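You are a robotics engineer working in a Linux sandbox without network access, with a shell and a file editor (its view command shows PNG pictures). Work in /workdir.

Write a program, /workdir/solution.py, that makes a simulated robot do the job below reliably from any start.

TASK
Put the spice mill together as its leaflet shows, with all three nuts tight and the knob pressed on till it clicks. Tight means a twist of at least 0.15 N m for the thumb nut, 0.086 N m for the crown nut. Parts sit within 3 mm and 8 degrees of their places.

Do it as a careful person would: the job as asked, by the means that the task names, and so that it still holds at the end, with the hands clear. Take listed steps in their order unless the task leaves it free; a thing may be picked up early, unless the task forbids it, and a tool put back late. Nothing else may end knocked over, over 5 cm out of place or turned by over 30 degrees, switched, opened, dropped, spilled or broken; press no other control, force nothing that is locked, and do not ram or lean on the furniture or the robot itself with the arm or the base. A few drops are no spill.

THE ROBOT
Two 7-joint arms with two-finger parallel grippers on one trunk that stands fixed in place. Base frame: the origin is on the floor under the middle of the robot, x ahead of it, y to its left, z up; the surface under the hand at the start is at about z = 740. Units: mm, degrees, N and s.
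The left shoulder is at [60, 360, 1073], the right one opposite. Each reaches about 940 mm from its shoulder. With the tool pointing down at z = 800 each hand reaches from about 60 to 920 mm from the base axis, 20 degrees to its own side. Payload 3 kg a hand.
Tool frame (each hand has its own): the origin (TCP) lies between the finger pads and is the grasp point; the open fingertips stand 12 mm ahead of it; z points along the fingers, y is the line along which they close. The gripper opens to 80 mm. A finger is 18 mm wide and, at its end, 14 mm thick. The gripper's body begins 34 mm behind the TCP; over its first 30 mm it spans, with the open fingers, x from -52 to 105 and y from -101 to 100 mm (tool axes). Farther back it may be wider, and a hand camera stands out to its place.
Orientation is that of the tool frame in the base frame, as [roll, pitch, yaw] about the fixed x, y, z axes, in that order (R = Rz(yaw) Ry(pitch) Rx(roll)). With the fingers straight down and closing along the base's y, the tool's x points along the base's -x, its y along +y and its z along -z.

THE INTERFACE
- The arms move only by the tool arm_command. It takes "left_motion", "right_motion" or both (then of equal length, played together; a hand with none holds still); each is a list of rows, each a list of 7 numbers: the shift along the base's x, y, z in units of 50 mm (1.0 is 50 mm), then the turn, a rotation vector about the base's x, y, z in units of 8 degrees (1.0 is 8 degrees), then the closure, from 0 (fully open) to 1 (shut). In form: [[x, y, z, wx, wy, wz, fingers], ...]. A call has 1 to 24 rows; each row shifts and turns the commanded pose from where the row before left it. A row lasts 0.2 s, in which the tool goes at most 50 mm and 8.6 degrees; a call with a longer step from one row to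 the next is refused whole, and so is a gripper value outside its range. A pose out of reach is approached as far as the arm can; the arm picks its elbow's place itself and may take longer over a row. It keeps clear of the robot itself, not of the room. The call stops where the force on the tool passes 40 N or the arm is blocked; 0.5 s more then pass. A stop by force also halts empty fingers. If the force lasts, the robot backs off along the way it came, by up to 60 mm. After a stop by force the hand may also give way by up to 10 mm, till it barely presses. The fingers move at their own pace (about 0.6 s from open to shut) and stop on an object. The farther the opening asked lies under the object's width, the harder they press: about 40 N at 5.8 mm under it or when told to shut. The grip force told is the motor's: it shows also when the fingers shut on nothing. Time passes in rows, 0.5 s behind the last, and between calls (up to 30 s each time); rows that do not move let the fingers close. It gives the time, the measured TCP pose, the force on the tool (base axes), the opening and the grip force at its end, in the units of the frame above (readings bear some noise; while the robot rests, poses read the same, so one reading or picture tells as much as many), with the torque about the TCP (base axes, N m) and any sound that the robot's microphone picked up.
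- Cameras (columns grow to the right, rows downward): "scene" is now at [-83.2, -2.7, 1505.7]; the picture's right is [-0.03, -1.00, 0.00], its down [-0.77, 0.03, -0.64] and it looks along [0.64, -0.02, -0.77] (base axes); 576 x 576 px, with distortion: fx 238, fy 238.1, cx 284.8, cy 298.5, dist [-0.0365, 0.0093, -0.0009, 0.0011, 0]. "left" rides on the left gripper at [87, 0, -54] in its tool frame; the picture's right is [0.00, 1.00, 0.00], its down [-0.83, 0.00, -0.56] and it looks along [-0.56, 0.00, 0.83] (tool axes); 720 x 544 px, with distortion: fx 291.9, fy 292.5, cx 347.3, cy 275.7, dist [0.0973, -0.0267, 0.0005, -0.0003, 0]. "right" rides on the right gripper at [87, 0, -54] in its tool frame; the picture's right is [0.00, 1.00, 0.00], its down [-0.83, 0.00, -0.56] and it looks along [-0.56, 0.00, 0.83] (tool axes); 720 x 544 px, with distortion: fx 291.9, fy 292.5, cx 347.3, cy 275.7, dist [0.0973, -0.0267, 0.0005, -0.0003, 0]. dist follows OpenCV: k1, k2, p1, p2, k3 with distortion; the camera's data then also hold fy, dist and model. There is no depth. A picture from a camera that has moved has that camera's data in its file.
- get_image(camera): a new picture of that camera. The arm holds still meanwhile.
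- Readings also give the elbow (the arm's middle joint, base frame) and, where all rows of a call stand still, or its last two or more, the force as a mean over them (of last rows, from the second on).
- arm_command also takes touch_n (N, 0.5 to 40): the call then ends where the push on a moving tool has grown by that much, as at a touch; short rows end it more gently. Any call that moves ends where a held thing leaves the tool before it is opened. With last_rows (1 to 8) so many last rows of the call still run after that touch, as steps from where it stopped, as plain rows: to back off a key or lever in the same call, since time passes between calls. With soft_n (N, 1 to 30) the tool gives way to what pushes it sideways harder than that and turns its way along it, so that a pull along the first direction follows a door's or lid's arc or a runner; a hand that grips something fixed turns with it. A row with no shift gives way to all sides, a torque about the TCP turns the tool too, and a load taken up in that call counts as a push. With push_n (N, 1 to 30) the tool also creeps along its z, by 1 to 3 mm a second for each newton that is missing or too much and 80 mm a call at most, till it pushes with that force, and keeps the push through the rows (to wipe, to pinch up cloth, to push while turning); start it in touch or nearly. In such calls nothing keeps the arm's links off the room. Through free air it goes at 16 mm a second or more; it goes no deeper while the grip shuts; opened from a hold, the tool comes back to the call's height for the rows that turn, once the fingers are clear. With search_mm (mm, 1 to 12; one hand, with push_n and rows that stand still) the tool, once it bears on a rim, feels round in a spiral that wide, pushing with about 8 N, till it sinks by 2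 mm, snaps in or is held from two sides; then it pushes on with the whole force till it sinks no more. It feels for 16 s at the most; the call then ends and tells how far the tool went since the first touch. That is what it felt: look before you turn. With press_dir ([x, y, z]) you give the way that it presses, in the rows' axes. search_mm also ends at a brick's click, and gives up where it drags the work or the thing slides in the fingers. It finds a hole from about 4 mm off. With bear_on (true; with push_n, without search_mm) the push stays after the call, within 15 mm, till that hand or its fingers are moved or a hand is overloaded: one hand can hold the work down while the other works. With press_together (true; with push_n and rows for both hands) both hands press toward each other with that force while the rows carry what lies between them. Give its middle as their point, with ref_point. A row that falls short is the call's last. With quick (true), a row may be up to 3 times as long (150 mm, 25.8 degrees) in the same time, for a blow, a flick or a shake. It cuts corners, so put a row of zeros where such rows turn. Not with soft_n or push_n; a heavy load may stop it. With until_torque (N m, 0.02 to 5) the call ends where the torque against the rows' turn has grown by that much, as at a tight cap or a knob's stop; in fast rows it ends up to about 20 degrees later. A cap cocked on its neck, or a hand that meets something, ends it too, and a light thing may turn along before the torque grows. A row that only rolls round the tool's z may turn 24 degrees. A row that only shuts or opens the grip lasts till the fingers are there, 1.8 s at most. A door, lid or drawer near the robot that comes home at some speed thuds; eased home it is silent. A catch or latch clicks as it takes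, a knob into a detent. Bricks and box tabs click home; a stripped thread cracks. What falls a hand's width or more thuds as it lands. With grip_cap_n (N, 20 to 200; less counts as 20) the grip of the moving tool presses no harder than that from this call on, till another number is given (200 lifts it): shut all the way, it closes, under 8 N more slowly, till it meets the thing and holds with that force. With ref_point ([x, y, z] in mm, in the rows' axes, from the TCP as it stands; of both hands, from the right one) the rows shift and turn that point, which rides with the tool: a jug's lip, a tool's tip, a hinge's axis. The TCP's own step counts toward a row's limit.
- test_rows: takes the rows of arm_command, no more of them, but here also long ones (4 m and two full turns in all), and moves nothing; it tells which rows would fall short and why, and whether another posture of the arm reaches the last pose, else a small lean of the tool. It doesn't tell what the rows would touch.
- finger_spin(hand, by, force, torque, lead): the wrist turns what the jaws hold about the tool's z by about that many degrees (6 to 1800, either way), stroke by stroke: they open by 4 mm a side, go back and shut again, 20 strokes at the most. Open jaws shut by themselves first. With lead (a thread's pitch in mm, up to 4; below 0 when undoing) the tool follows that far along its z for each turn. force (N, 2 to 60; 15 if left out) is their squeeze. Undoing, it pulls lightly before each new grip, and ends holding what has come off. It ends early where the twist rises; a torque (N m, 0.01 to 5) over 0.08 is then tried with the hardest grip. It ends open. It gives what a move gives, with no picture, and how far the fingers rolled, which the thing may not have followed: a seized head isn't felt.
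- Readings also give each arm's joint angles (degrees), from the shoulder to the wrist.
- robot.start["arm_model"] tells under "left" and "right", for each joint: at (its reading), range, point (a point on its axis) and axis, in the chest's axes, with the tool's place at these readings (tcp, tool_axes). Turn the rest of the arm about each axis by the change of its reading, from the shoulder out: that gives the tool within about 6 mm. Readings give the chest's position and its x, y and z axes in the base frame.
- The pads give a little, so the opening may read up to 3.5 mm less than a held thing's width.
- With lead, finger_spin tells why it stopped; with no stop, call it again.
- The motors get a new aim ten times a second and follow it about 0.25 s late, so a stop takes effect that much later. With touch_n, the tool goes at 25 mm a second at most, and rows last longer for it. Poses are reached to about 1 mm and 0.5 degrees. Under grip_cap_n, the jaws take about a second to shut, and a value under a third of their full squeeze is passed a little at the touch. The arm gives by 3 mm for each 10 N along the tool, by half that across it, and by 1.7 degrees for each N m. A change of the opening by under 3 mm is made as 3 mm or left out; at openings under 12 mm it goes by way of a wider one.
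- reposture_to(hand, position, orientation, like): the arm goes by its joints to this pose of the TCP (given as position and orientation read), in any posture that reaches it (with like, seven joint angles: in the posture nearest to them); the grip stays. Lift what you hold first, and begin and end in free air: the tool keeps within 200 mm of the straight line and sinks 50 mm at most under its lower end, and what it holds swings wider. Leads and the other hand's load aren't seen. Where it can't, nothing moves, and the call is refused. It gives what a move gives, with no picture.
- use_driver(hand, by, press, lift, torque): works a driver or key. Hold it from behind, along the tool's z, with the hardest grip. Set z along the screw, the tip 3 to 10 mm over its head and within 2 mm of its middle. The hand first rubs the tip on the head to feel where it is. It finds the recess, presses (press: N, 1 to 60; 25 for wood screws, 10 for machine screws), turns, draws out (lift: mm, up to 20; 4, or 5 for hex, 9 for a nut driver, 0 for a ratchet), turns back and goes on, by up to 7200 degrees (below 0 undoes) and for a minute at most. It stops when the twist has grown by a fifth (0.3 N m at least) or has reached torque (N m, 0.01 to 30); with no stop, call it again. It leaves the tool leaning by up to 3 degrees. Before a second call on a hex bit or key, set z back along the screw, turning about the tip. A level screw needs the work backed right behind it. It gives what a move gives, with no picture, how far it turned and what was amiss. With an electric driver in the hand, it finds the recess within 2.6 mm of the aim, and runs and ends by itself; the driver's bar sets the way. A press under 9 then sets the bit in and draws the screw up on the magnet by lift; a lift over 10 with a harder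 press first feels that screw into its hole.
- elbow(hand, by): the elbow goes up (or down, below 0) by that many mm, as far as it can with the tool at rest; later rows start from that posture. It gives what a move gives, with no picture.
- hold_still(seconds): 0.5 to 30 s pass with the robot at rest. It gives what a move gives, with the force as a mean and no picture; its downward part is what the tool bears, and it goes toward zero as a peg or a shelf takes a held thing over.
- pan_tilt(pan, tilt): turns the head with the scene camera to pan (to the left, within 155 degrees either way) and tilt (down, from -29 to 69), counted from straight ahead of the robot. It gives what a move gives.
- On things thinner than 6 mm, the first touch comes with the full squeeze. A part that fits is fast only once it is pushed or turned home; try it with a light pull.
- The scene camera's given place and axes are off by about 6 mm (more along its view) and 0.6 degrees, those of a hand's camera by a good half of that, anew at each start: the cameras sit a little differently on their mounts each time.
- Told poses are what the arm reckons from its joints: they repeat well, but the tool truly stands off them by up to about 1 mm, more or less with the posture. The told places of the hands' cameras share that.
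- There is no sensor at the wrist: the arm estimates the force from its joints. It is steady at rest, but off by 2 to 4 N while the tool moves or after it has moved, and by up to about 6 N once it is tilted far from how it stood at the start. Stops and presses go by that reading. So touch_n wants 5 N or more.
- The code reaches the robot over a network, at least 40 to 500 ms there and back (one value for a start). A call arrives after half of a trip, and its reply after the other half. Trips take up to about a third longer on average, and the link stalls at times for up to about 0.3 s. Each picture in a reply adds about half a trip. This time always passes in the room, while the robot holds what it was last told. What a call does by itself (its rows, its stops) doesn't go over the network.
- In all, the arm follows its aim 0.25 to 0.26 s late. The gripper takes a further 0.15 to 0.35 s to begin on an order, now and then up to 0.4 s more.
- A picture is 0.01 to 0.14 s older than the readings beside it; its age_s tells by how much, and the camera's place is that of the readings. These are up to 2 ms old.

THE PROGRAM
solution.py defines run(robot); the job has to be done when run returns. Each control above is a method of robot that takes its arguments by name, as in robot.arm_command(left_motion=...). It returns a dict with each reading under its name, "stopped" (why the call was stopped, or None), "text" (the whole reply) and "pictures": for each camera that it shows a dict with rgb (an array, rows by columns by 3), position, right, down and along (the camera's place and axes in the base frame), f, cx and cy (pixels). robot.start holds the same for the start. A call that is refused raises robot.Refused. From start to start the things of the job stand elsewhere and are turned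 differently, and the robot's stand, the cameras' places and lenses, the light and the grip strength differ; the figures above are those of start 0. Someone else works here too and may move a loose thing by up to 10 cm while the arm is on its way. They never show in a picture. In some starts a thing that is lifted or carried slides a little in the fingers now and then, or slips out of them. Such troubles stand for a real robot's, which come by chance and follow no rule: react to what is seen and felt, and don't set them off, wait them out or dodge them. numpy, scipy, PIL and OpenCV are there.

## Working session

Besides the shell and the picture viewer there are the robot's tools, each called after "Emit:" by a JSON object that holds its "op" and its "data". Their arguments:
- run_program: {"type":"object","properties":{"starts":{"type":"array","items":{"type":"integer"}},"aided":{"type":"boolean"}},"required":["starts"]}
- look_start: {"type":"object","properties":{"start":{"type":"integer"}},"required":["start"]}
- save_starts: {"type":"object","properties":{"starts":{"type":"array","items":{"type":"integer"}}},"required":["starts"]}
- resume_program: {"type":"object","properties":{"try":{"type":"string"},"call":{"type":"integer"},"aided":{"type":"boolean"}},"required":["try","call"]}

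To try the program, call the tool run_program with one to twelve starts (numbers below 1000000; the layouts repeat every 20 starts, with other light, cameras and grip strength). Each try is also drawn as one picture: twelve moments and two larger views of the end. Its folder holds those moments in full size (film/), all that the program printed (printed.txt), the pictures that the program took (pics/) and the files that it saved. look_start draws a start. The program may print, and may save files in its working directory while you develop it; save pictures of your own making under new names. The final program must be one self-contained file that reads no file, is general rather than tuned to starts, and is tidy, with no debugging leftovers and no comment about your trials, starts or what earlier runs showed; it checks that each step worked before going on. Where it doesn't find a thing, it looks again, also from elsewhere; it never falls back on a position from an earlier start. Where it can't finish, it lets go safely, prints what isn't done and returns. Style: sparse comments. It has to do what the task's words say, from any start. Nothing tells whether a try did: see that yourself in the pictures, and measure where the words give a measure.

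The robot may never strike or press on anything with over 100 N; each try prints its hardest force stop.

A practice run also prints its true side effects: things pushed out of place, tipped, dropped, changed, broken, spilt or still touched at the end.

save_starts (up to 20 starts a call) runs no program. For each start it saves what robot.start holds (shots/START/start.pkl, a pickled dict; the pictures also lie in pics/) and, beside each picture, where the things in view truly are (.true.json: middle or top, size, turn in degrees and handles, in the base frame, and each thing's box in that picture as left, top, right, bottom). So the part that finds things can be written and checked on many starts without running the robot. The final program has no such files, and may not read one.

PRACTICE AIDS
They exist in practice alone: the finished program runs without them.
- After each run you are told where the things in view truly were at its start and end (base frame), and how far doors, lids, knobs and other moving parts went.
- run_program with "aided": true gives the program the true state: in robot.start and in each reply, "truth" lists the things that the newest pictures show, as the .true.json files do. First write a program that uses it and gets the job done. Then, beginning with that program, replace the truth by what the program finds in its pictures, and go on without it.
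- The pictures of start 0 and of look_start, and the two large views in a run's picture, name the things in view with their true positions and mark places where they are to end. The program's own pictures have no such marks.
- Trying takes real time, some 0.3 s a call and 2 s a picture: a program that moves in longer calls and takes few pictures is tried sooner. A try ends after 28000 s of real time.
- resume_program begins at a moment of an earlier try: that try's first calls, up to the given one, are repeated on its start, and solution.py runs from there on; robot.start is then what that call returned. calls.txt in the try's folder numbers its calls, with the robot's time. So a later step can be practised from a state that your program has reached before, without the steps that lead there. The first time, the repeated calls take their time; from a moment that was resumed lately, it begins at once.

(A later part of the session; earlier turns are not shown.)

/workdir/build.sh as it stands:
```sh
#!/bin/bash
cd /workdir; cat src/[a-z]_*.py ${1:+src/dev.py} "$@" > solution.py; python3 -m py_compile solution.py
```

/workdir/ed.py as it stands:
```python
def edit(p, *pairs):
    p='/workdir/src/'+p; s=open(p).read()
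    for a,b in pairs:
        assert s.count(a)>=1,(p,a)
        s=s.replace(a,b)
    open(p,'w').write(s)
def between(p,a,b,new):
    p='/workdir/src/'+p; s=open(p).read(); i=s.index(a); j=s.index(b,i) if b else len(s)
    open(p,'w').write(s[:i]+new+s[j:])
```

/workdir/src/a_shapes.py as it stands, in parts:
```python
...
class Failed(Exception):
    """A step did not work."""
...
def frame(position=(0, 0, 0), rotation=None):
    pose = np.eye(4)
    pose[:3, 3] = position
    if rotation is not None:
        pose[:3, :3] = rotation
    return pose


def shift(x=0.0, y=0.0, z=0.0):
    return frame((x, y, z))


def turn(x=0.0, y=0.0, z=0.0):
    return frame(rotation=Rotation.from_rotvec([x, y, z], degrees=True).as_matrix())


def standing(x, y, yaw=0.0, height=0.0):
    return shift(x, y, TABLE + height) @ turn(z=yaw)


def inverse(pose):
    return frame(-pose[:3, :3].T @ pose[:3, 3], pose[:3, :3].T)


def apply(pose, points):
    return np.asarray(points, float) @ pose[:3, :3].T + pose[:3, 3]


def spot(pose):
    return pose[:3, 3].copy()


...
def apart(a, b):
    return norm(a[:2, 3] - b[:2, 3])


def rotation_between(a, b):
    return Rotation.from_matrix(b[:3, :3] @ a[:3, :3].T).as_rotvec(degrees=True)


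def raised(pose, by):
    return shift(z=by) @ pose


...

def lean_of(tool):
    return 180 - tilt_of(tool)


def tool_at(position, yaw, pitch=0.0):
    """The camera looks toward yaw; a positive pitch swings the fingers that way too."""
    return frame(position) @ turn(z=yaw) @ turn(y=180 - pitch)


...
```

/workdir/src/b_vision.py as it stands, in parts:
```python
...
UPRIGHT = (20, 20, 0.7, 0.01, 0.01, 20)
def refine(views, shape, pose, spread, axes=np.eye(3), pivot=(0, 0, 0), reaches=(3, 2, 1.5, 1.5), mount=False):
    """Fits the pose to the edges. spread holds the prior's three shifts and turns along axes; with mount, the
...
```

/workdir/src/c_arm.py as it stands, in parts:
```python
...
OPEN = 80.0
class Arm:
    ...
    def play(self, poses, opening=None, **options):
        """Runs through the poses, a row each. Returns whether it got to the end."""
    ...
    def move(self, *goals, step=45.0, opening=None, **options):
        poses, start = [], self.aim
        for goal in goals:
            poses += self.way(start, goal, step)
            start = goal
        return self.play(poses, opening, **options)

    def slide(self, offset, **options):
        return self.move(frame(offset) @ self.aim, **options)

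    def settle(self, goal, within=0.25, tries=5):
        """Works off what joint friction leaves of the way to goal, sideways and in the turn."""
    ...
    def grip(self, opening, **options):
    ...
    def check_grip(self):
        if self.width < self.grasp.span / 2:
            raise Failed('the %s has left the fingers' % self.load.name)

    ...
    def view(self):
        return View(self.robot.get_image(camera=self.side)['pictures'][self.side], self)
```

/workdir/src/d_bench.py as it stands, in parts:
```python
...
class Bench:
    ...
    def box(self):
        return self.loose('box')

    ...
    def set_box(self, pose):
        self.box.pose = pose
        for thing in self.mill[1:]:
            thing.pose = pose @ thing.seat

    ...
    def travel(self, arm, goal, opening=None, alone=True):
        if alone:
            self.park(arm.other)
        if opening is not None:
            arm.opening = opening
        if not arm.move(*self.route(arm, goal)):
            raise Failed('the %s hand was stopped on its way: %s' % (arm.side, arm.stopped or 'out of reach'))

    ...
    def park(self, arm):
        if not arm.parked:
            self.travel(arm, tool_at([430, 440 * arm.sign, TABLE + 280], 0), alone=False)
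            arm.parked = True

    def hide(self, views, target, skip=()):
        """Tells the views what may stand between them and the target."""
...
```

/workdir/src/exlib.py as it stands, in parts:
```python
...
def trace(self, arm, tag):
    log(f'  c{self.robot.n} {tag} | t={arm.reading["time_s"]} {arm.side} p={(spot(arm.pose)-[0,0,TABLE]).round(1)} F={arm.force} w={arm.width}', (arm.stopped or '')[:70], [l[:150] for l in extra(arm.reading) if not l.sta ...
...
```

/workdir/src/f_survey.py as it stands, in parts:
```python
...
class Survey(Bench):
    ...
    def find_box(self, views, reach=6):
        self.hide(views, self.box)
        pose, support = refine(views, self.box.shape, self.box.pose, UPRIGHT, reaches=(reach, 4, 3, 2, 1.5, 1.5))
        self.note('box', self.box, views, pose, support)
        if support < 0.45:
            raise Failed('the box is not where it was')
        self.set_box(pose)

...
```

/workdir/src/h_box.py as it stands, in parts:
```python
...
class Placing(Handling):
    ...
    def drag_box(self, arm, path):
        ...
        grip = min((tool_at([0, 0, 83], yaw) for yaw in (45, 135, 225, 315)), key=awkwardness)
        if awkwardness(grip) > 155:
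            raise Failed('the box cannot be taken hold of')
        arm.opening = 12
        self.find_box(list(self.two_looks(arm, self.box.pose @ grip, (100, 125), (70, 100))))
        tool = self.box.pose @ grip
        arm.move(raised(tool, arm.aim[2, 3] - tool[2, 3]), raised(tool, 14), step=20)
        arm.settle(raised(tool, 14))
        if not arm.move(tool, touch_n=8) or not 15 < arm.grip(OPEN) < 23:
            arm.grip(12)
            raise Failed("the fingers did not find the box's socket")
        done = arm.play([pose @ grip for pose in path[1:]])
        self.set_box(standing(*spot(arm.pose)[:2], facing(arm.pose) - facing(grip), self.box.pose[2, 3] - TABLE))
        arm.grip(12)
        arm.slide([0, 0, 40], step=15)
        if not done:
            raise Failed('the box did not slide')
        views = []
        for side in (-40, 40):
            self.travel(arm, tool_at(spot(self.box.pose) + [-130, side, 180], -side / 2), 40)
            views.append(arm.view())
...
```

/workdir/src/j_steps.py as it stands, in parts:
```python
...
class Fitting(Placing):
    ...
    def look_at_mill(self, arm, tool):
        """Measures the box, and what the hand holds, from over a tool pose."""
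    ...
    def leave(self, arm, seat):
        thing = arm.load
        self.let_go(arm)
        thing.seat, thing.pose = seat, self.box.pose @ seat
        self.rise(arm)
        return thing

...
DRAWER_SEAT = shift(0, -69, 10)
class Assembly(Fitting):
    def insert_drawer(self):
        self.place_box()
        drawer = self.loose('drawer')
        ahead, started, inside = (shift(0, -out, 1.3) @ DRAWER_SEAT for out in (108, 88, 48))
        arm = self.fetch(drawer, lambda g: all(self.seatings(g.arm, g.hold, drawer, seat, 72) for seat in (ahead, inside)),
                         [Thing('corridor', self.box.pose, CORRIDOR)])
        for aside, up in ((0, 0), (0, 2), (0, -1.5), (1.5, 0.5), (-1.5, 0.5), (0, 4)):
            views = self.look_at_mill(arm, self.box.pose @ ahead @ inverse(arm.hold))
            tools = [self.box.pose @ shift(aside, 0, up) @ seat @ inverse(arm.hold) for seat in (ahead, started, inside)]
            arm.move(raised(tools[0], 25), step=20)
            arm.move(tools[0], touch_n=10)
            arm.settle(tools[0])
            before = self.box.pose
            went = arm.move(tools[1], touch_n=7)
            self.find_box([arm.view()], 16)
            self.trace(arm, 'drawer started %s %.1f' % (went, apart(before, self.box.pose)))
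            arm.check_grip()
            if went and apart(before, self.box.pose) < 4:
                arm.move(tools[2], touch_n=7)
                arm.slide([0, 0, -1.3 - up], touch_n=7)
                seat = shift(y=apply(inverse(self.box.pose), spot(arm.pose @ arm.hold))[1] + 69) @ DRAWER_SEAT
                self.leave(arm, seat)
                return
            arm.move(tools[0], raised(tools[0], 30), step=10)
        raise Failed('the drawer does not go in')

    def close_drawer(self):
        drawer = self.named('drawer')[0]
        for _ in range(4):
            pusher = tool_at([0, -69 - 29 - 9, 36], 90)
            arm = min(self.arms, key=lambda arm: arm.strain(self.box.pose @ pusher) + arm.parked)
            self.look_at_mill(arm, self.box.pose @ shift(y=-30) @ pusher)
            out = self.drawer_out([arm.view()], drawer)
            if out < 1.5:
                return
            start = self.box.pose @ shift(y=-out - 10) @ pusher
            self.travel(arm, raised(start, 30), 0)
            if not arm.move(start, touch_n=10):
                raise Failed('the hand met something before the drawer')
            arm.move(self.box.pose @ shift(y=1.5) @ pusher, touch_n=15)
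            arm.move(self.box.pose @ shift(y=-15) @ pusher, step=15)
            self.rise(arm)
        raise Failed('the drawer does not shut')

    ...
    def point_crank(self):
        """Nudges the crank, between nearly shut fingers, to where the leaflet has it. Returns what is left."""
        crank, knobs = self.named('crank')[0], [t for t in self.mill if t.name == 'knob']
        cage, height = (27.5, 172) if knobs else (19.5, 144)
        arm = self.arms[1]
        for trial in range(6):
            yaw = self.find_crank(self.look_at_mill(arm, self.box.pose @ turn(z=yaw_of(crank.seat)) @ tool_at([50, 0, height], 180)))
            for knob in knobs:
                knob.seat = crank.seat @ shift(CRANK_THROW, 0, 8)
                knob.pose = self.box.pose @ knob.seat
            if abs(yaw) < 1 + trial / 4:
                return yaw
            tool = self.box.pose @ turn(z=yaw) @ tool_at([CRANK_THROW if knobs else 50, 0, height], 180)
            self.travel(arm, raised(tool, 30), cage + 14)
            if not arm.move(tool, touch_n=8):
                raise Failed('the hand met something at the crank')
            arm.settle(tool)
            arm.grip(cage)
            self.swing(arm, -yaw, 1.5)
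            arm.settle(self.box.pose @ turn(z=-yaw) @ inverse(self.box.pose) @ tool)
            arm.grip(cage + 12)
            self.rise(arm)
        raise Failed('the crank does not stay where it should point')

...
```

```bash
cd /workdir && python3 - <<'E'
from ed import *
between('h_box.py',"        if not arm.move(tool, touch_n=8) or not 15","        self.set_box(standing(*spot(arm.pose)","""        if not arm.move(tool, touch_n=8):
            raise Failed("the fingers did not find the box's socket")
        arm.grip(18.5)
        self.trace(arm, 'spread')
        done = arm.play([tool for a, b in zip(path, path[1:]) for tool in (halfway(a, b) @ grip, b @ grip)])
        self.trace(arm, 'dragged %d' % len(path))
""")
edit('a_shapes.py',("def lean_of(tool):","""def halfway(a, b):
    return frame((spot(a) + spot(b)) / 2) @ turn(*rotation_between(a, b) / 2) @ frame(rotation=a[:3, :3])


def lean_of(tool):"""))
between('j_steps.py',"        for aside, up in ((0, 0)","    def close_drawer","""        for aside, up in ((0, 0), (0, 1.5), (0, -1.2), (1.3, 0.5), (-1.3, 0.5), (0, 3.5)):
            self.look_at_mill(arm, self.box.pose @ ahead @ inverse(arm.hold))
            tools = [self.box.pose @ shift(aside, 0, up) @ seat @ inverse(arm.hold) for seat in (ahead, started, inside)]
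            arm.move(raised(tools[0], 25), step=20)
            arm.move(tools[0], touch_n=10)
            arm.settle(tools[0])
            if self.slips_in(arm, tools[1]):
                break
            arm.move(tools[0], raised(tools[0], 30), step=10)
        else:
            raise Failed('the drawer does not go in')
        for _ in range(3):
            if apart(arm.aim, tools[2]) > 2:
                arm.move(tools[2], touch_n=12)
        arm.slide([0, 0, -1.6 - up], touch_n=7)
        self.leave(arm, shift(y=apply(inverse(self.box.pose), spot(arm.pose @ arm.hold))[1] + 69) @ DRAWER_SEAT)

    def slips_in(self, arm, goal):
        \"\"\"Whether the hand gets to goal without shoving the box, which gives way unfelt; the other hand watches it.\"\"\"
        watcher = arm.other
        self.travel(watcher, tool_at(spot(self.box.pose) + [-10, 130 * watcher.sign, 190], -75 * watcher.sign), OPEN, alone=False)
        self.find_box([watcher.view()])
        before = self.box.pose
        went = arm.move(goal, touch_n=9)
        after, support = refine(self.hide([watcher.view()], self.box), self.box.shape, before, UPRIGHT, reaches=(20, 12, 7, 4, 2, 1.5))
        self.trace(arm, 'drawer started %s %.1f %.2f' % (went, apart(before, after), support))
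        self.park(watcher)
        if support > 0.45:
            self.set_box(after)
        arm.check_grip()
        return went and support > 0.45 and apart(before, after) < 3

""")
edit('j_steps.py',("(shift(0, -out, 1.3) @ DRAWER_SEAT","(shift(0, -out, 1.6) @ DRAWER_SEAT"))
E
cat > src/o1.py <<'E'
PATIENCE, LAST = 2, None
E
./build.sh src/exlib.py src/o1.py
```

```text
(no output)
```

Emit:
{"op": "run_program", "data": {"starts": [0,4,5], "aided": true}}

```text
start 0: the program ran to its end; ended at 1571 s after 965 calls; force stops 1, the hardest at 40 N; side effects: none; picture: runs/027_start0/film.png
truly, at the start (base frame, mm): spice mill box middle [638.0, -7.0, 788.0], turned -90.0 degrees; mill drawer middle [477.0, -247.0, 760.0], turned -96.0 degrees; mill spindle middle [582.0, 190.0, 798.0], turned -78.0 degrees; cone burr middle [710.0, 114.0, 750.0], turned 2.0 degrees; ring burr middle [377.0, 164.0, 748.0], turned -123.0 degrees; brass spacer middle [505.0, 93.0, 750.0], turned 91.0 degrees; mill hopper middle [685.0, 255.0, 761.0], turned -135.0 degrees; nylon washer middle [459.0, 117.0, 742.0], turned -116.0 degrees; copper collar middle [467.0, -21.0, 744.0], turned -160.0 degrees; mill crank middle [672.0, -189.0, 750.0], turned -15.0 degrees; thumb nut middle [746.0, -381.0, 747.0], turned 179.0 degrees; thumb nut middle [354.0, -258.0, 747.0], turned -119.0 degrees; crown nut middle [757.0, -161.0, 749.0], turned -36.0 degrees; crank knob middle [390.0, 29.0, 753.0], turned -136.0 degrees; spindle block middle [582.0, 190.0, 751.0], turned -78.0 degrees; orange dot key middle [620.0, -465.0, 749.0], turned -90.0 degrees
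truly, at the end (base frame, mm): spice mill box middle [631.0, -68.0, 788.0], turned -83.0 degrees; mill drawer middle [596.0, -73.0, 770.0], turned -83.0 degrees; ring burr middle [630.0, -68.0, 818.0], turned -82.0 degrees; brass spacer middle [631.0, -69.0, 837.0], turned 102.0 degrees; mill hopper middle [630.0, -68.0, 839.0], turned -83.0 degrees; copper collar middle [630.0, -69.0, 869.0], turned -149.0 degrees; mill crank middle [635.0, -105.0, 883.0], turned -83.0 degrees; thumb nut middle [580.0, -133.0, 829.0], turned -170.0 degrees; thumb nut middle [681.0, -3.0, 829.0], turned -174.0 degrees; crown nut middle [630.0, -69.0, 891.0], turned 57.0 degrees; crank knob middle [639.0, -138.0, 898.0], turned -171.0 degrees; orange dot key middle [620.0, -465.0, 749.0], turned -90.0 degrees; sharp key middle [645.0, -512.0, 754.0], turned -90.0 degrees; yellow dot key middle [620.0, -554.0, 749.0], turned -90.0 degrees; pink dot key middle [619.0, -618.0, 749.0], turned -90.0 degrees; spindle block middle [581.0, 190.0, 751.0], turned -78.0 degrees
Trouble with the drawer: the box did not slide.
Trouble with the drawer: the drawer is not in the fingers.
The spice mill is put together.

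start 4: the program crashed; ended at 316 s after 149 calls; force stops 3, the hardest at 46 N; side effects: none; picture: runs/027_start4/film.png
truly, at the start (base frame, mm): spice mill box middle [605.0, -40.0, 788.0], turned -3.0 degrees; mill drawer middle [538.0, -225.0, 760.0], turned -114.0 degrees; mill spindle middle [753.0, 69.0, 798.0], turned -92.0 degrees; cone burr middle [535.0, 139.0, 750.0], turned 101.0 degrees; ring burr middle [457.0, 53.0, 748.0], turned -31.0 degrees; brass spacer middle [440.0, 233.0, 750.0], turned -26.0 degrees; mill hopper middle [685.0, 205.0, 761.0], turned -135.0 degrees; nylon washer middle [415.0, -312.0, 742.0], turned 54.0 degrees; copper collar middle [416.0, -176.0, 744.0], turned 126.0 degrees; mill crank middle [676.0, -221.0, 750.0], turned -15.0 degrees; thumb nut middle [654.0, -295.0, 747.0], turned 168.0 degrees; thumb nut middle [655.0, -410.0, 747.0], turned 120.0 degrees; crown nut middle [782.0, -221.0, 749.0], turned -57.0 degrees; crank knob middle [752.0, -311.0, 753.0], turned -74.0 degrees; spindle block middle [753.0, 69.0, 751.0], turned -92.0 degrees
truly, at the end (base frame, mm): spice mill box middle [619.0, -31.0, 788.0], turned -66.0 degrees; mill drawer middle [538.0, -225.0, 760.0], turned -114.0 degrees; mill spindle middle [753.0, 69.0, 798.0], turned -92.0 degrees; cone burr middle [535.0, 139.0, 750.0], turned 101.0 degrees; ring burr middle [457.0, 53.0, 748.0], turned -31.0 degrees; brass spacer middle [440.0, 233.0, 750.0], turned -26.0 degrees; mill hopper middle [685.0, 205.0, 761.0], turned -135.0 degrees; nylon washer middle [415.0, -312.0, 742.0], turned 54.0 degrees; copper collar middle [416.0, -176.0, 744.0], turned 126.0 degrees; mill crank middle [676.0, -221.0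, 750.0], turned -15.0 degrees; thumb nut middle [654.0, -295.0, 747.0], turned 168.0 degrees; thumb nut middle [655.0, -410.0, 747.0], turned 120.0 degrees; crown nut middle [782.0, -221.0, 749.0], turned -57.0 degrees; crank knob middle [752.0, -311.0, 753.0], turned -74.0 degrees; spindle block middle [753.0, 69.0, 751.0], turned -92.0 degrees; spice mill leaflet middle [916.0, -40.0, 873.0], turned -89.0 degrees
Trouble with the drawer: the box did not slide.
Trouble with the drawer: the box did not slide.
Trouble with the drawer: the box did not slide.
out of patience

start 5: the program crashed; ended at 405 s after 210 calls; force stops 2, the hardest at 40 N; side effects: none; picture: runs/027_start5/film.png
truly, at the start (base frame, mm): spice mill box middle [722.0, -3.0, 788.0], turned 100.0 degrees; mill drawer middle [516.0, -117.0, 760.0], turned -83.0 degrees; mill spindle middle [695.0, 173.0, 798.0], turned -76.0 degrees; cone burr middle [551.0, 62.0, 750.0], turned 91.0 degrees; ring burr middle [437.0, 117.0, 748.0], turned -4.0 degrees; brass spacer middle [596.0, 17.0, 750.0], turned 132.0 degrees; mill hopper middle [731.0, 265.0, 761.0], turned -134.0 degrees; nylon washer middle [505.0, -2.0, 742.0], turned 174.0 degrees; copper collar middle [584.0, 132.0, 744.0], turned 105.0 degrees; mill crank middle [635.0, -265.0, 750.0], turned -153.0 degrees; thumb nut middle [823.0, -214.0, 747.0], turned 93.0 degrees; thumb nut middle [718.0, -311.0, 747.0], turned 101.0 degrees; crown nut middle [688.0, -189.0, 749.0], turned -103.0 degrees; crank knob middle [755.0, -139.0, 753.0], turned 27.0 degrees; spindle block middle [695.0, 173.0, 751.0], turned -76.0 degrees; orange dot key middle [670.0, -465.0, 749.0], turned -90.0 degrees
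truly, at the end (base frame, mm): spice mill box middle [682.0, -11.0, 788.0], turned -44.0 degrees; mill drawer middle [516.0, -117.0, 760.0], turned -83.0 degrees; mill spindle middle [695.0, 173.0, 798.0], turned -76.0 degrees; cone burr middle [551.0, 62.0, 750.0], turned 91.0 degrees; ring burr middle [437.0, 117.0, 748.0], turned -4.0 degrees; brass spacer middle [379.0, 21.0, 750.0], turned 160.0 degrees; mill hopper middle [731.0, 265.0, 761.0], turned -134.0 degrees; nylon washer middle [505.0, -2.0, 742.0], turned 174.0 degrees; copper collar middle [584.0, 132.0, 744.0], turned 105.0 degrees; mill crank middle [635.0, -265.0, 750.0], turned -153.0 degrees; thumb nut middle [823.0, -214.0, 747.0], turned 93.0 degrees; thumb nut middle [718.0, -311.0, 747.0], turned 101.0 degrees; crown nut middle [688.0, -189.0, 749.0], turned -103.0 degrees; crank knob middle [755.0, -139.0, 753.0], turned 27.0 degrees; spindle block middle [695.0, 173.0, 751.0], turned -76.0 degrees; spice mill leaflet middle [958.0, 14.0, 873.0], turned -90.0 degrees
Trouble with the drawer: the box is not where it was.
Trouble with the drawer: the box did not slide.
Trouble with the drawer: the box did not slide.
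out of patience
```

View /workdir/runs/027_start0/film.png

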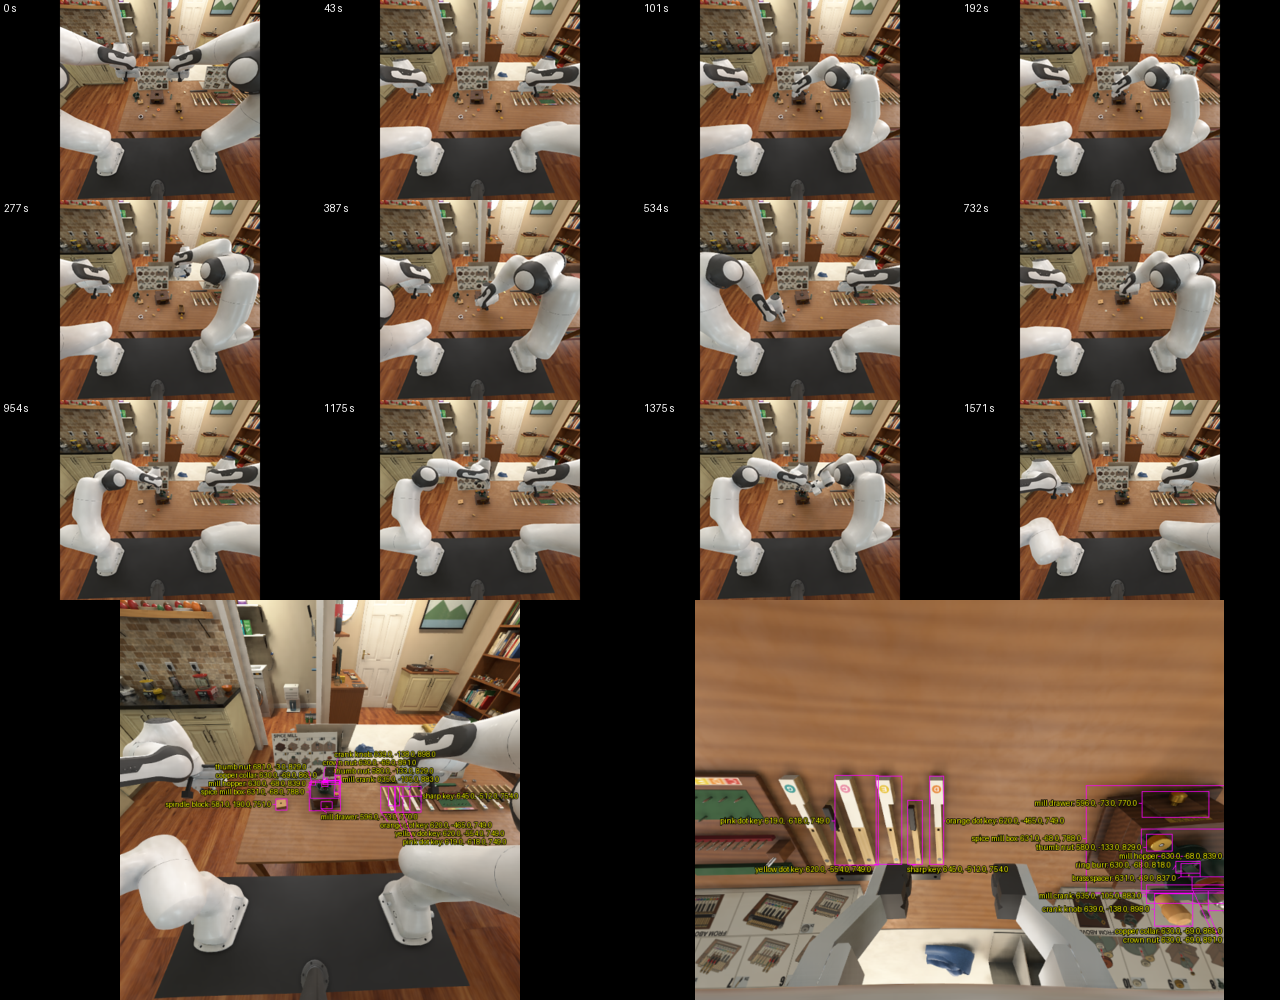

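```bash
cd /workdir; for s in 0 4 5; do echo "--- $s"; grep -E "EVENT|TROUBLE|spread|dragged|started" runs/027_start$s/log.txt | cut -c1-170; done; grep -E "box box" runs/027_start5/log.txt | cut -c1-170
```

```text
--- 0
  c45 spread | t=96.2 right p=[638.6  -7.4  82.4] F=[ 1.2 -0.9  1. ] w=17.6  
  c46 EVENT stopped in row 7 (right hand): the force on the tool passed its limit at 40 N (the readings are from after the stop); the commanded pose is now the measured o
  c46 dragged 7 | t=98.0 right p=[627.5 -26.9  84.5] F=[-0.2  0.9  1. ] w=17.3 stopped in row 7 (right hand): the force on the tool passed its limit  
!!! TROUBLE drag_box:1425 < place_box:1307 < insert_drawer:1604 < work:1820 the box did not slide
  c96 spread | t=192.3 right p=[628.  -24.8  82.6] F=[-1.8  1.  -0.1] w=17.6  
  c97 dragged 4 | t=194.2 right p=[627.7 -52.4  83.6] F=[-2.3  6.2 -2.6] w=15.8  
  c113 spread | t=217.4 right p=[628.1 -51.4  83. ] F=[-2.2 -0.7  0.9] w=18.0  
  c114 dragged 2 | t=218.5 right p=[638.1 -52.4  82.8] F=[-3.3 -1.9 -2.1] w=17.3  
  c130 spread | t=242.1 right p=[639.  -50.8  82.3] F=[-2.8  1.7  3.4] w=17.3  
  c131 dragged 3 | t=243.5 right p=[629.4 -66.6  83.7] F=[0.5 9.  1. ] w=17.6  
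!!! TROUBLE pick:1165 < fetch:1279 < insert_drawer:1607 < work:1820 the drawer is not in the fingers
  c212 drawer started False 1.6 0.78 | t=382.0 right p=[475.7 -88.5  38.1] F=[ 0.3  1.3 -1. ] w=58.0 stopped in row 1 (right hand): the force on the tool changed by as mu
  c229 drawer started True 0.0 0.83 | t=409.2 right p=[491.3 -85.7  39.8] F=[ 0.3  0.3 -2.3] w=58.0  
  c934 EVENT stopped in row 3 (left hand): it sank and bears again, or is held from two sides; the commanded pose is now the measured one ['the left tool went since the f
  c938 EVENT  ['heard: snap', 'stops so far: 1, the hardest at 40 N']
--- 4
  c44 spread | t=100.3 right p=[604.7 -39.8  82.5] F=[ 1.2 -0.8  1.6] w=18.4  
  c45 EVENT stopped in row 19 (right hand): the force on the tool passed its limit at 40 N (the readings are from after the stop); the commanded pose is now the measured 
  c45 dragged 12 | t=104.7 right p=[604.5 -38.1  84.8] F=[ 0.1 -1.6  0.5] w=18.0 stopped in row 19 (right hand): the force on the tool passed its limit 
!!! TROUBLE drag_box:1425 < place_box:1307 < insert_drawer:1604 < work:1820 the box did not slide
  c95 spread | t=207.2 right p=[604.2 -38.6  82.6] F=[2.5 0.6 0.4] w=18.4  
  c96 EVENT stopped in row 16 (right hand): the force on the tool passed its limit at 46 N (the readings are from after the stop); the commanded pose is now the measured 
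  c96 dragged 9 | t=211.0 right p=[612.7 -28.6  82.9] F=[-0.4  0.9  0.8] w=17.3 stopped in row 16 (right hand): the force on the tool passed its limit 
!!! TROUBLE drag_box:1425 < place_box:1307 < insert_drawer:1604 < work:1820 the box did not slide
  c145 spread | t=309.5 right p=[608.4 -32.9  82.9] F=[3.7 0.9 2.6] w=17.3  
  c146 EVENT stopped in row 6 (right hand): the force on the tool passed its limit at 40 N (the readings are from after the stop); the commanded pose is now the measured 
  c146 dragged 4 | t=311.6 right p=[623.2 -27.4  83.2] F=[ 0.7 -0.7  1.6] w=17.3 stopped in row 6 (right hand): the force on the tool passed its limit  
!!! TROUBLE drag_box:1425 < place_box:1307 < insert_drawer:1604 < work:1820 the box did not slide
--- 5
  c71 spread | t=136.6 right p=[722.2  -2.9  83. ] F=[ 0.1 -1.4  1.9] w=18.7  
  c73 dragged 25 | t=147.5 right p=[670.7 -21.4  84. ] F=[-6.1  2.9  5.3] w=16.6  
!!! TROUBLE find_box:1014 < drag_box:1430 < place_box:1307 < insert_drawer:1604 < work:1820 the box is not where it was
  c132 spread | t=258.0 right p=[672.9 -23.6  82.9] F=[-2.4 -1.7  2.6] w=18.5  
  c133 dragged 3 | t=259.4 right p=[673.2 -23.6  84.4] F=[-1.5 -2.8  6.3] w=16.1  
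  c153 spread | t=290.5 right p=[672.4 -23.5  82.7] F=[-2.6 -1.1  2. ] w=18.0  
  c154 EVENT stopped in row 8 (right hand): the force on the tool passed its limit at 40 N (the readings are from after the stop); the commanded pose is now the measured 
  c154 dragged 15 | t=292.8 right p=[682.2 -13.5  83.6] F=[-0.3  2.9  2.8] w=17.3 stopped in row 8 (right hand): the force on the tool passed its limit  
!!! TROUBLE drag_box:1425 < place_box:1307 < insert_drawer:1604 < work:1820 the box did not slide
  c205 spread | t=395.6 right p=[684.8 -18.5  82.8] F=[0.4 2.9 2.5] w=18.5  
  c207 EVENT stopped in row 2 (right hand): the force on the tool passed its limit at 40 N (the readings are from after the stop); the commanded pose is now the measured 
  c207 dragged 14 | t=402.2 right p=[682.2 -11.2  85.7] F=[-0.8 -0.2  2.2] w=18.0 stopped in row 2 (right hand): the force on the tool passed its limit  
!!! TROUBLE drag_box:1425 < place_box:1307 < insert_drawer:1604 < work:1820 the box did not slide
#0 c35 box box [722.30 -3.57 -0.25 yaw 100.30 tilt 0.00] d=[-0.07  0.13 -0.23] r=[ 0.    0.   -0.07] s=0.77 ERR [ 0.3 -0.6 -0.3] true yaw 100.0 tilt 0
#4 c62 box box [722.25 -3.10 -0.46 yaw 100.40 tilt 0.00] d=[-0.05  0.47 -0.21] r=[-0.  -0.   0.1] s=0.74 ERR [ 0.3 -0.1 -0.5] true yaw 100.0 tilt 0
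#5 c80 box box [673.06 -20.15 -0.11 yaw -78.81 tilt 0.00] d=[2.36 1.25 0.35] r=[ 0.   -0.    0.29] s=0.24 ERR [ 0.1  3.8 -0.1] true yaw 26.0 tilt 0
#6 c118 box box [673.35 -23.95 -0.11 yaw -63.73 tilt 0.00] d=[-0.65  0.05 -0.11] r=[-0.    0.    1.27] s=0.57 ERR [ 0.3  0.1 -0.1] true yaw 26.0 tilt 0
#7 c123 box box [673.30 -23.85 -0.21 yaw -63.87 tilt 0.00] d=[-0.05  0.09 -0.1 ] r=[-0.   -0.   -0.14] s=0.54 ERR [ 0.3  0.1 -0.2] true yaw 26.0 tilt 0
#8 c140 box box [673.17 -23.83 -0.30 yaw -70.28 tilt 0.00] d=[-0.03 -0.23 -0.09] r=[0.   0.   7.12] s=0.61 ERR [ 0.2  0.2 -0.3] true yaw 20.0 tilt 0
#9 c144 box box [672.68 -23.74 -0.40 yaw 19.83 tilt 0.00] d=[-0.49  0.09 -0.1 ] r=[-0.   -0.    0.11] s=0.83 ERR [-0.3  0.3 -0.4] true yaw 20.0 tilt 0
#10 c194 box box [685.26 -18.10 -0.10 yaw 15.40 tilt 0.00] d=[-0.74 -0.1  -0.1 ] r=[0.  0.  0.4] s=0.78 ERR [ 0.3 -0.1 -0.1] true yaw 15.0 tilt 0
#11 c199 box box [685.18 -17.87 -0.32 yaw 15.45 tilt 0.00] d=[-0.08  0.23 -0.22] r=[-0.   -0.    0.05] s=0.80 ERR [ 0.2  0.1 -0.3] true yaw 15.0 tilt 0
```

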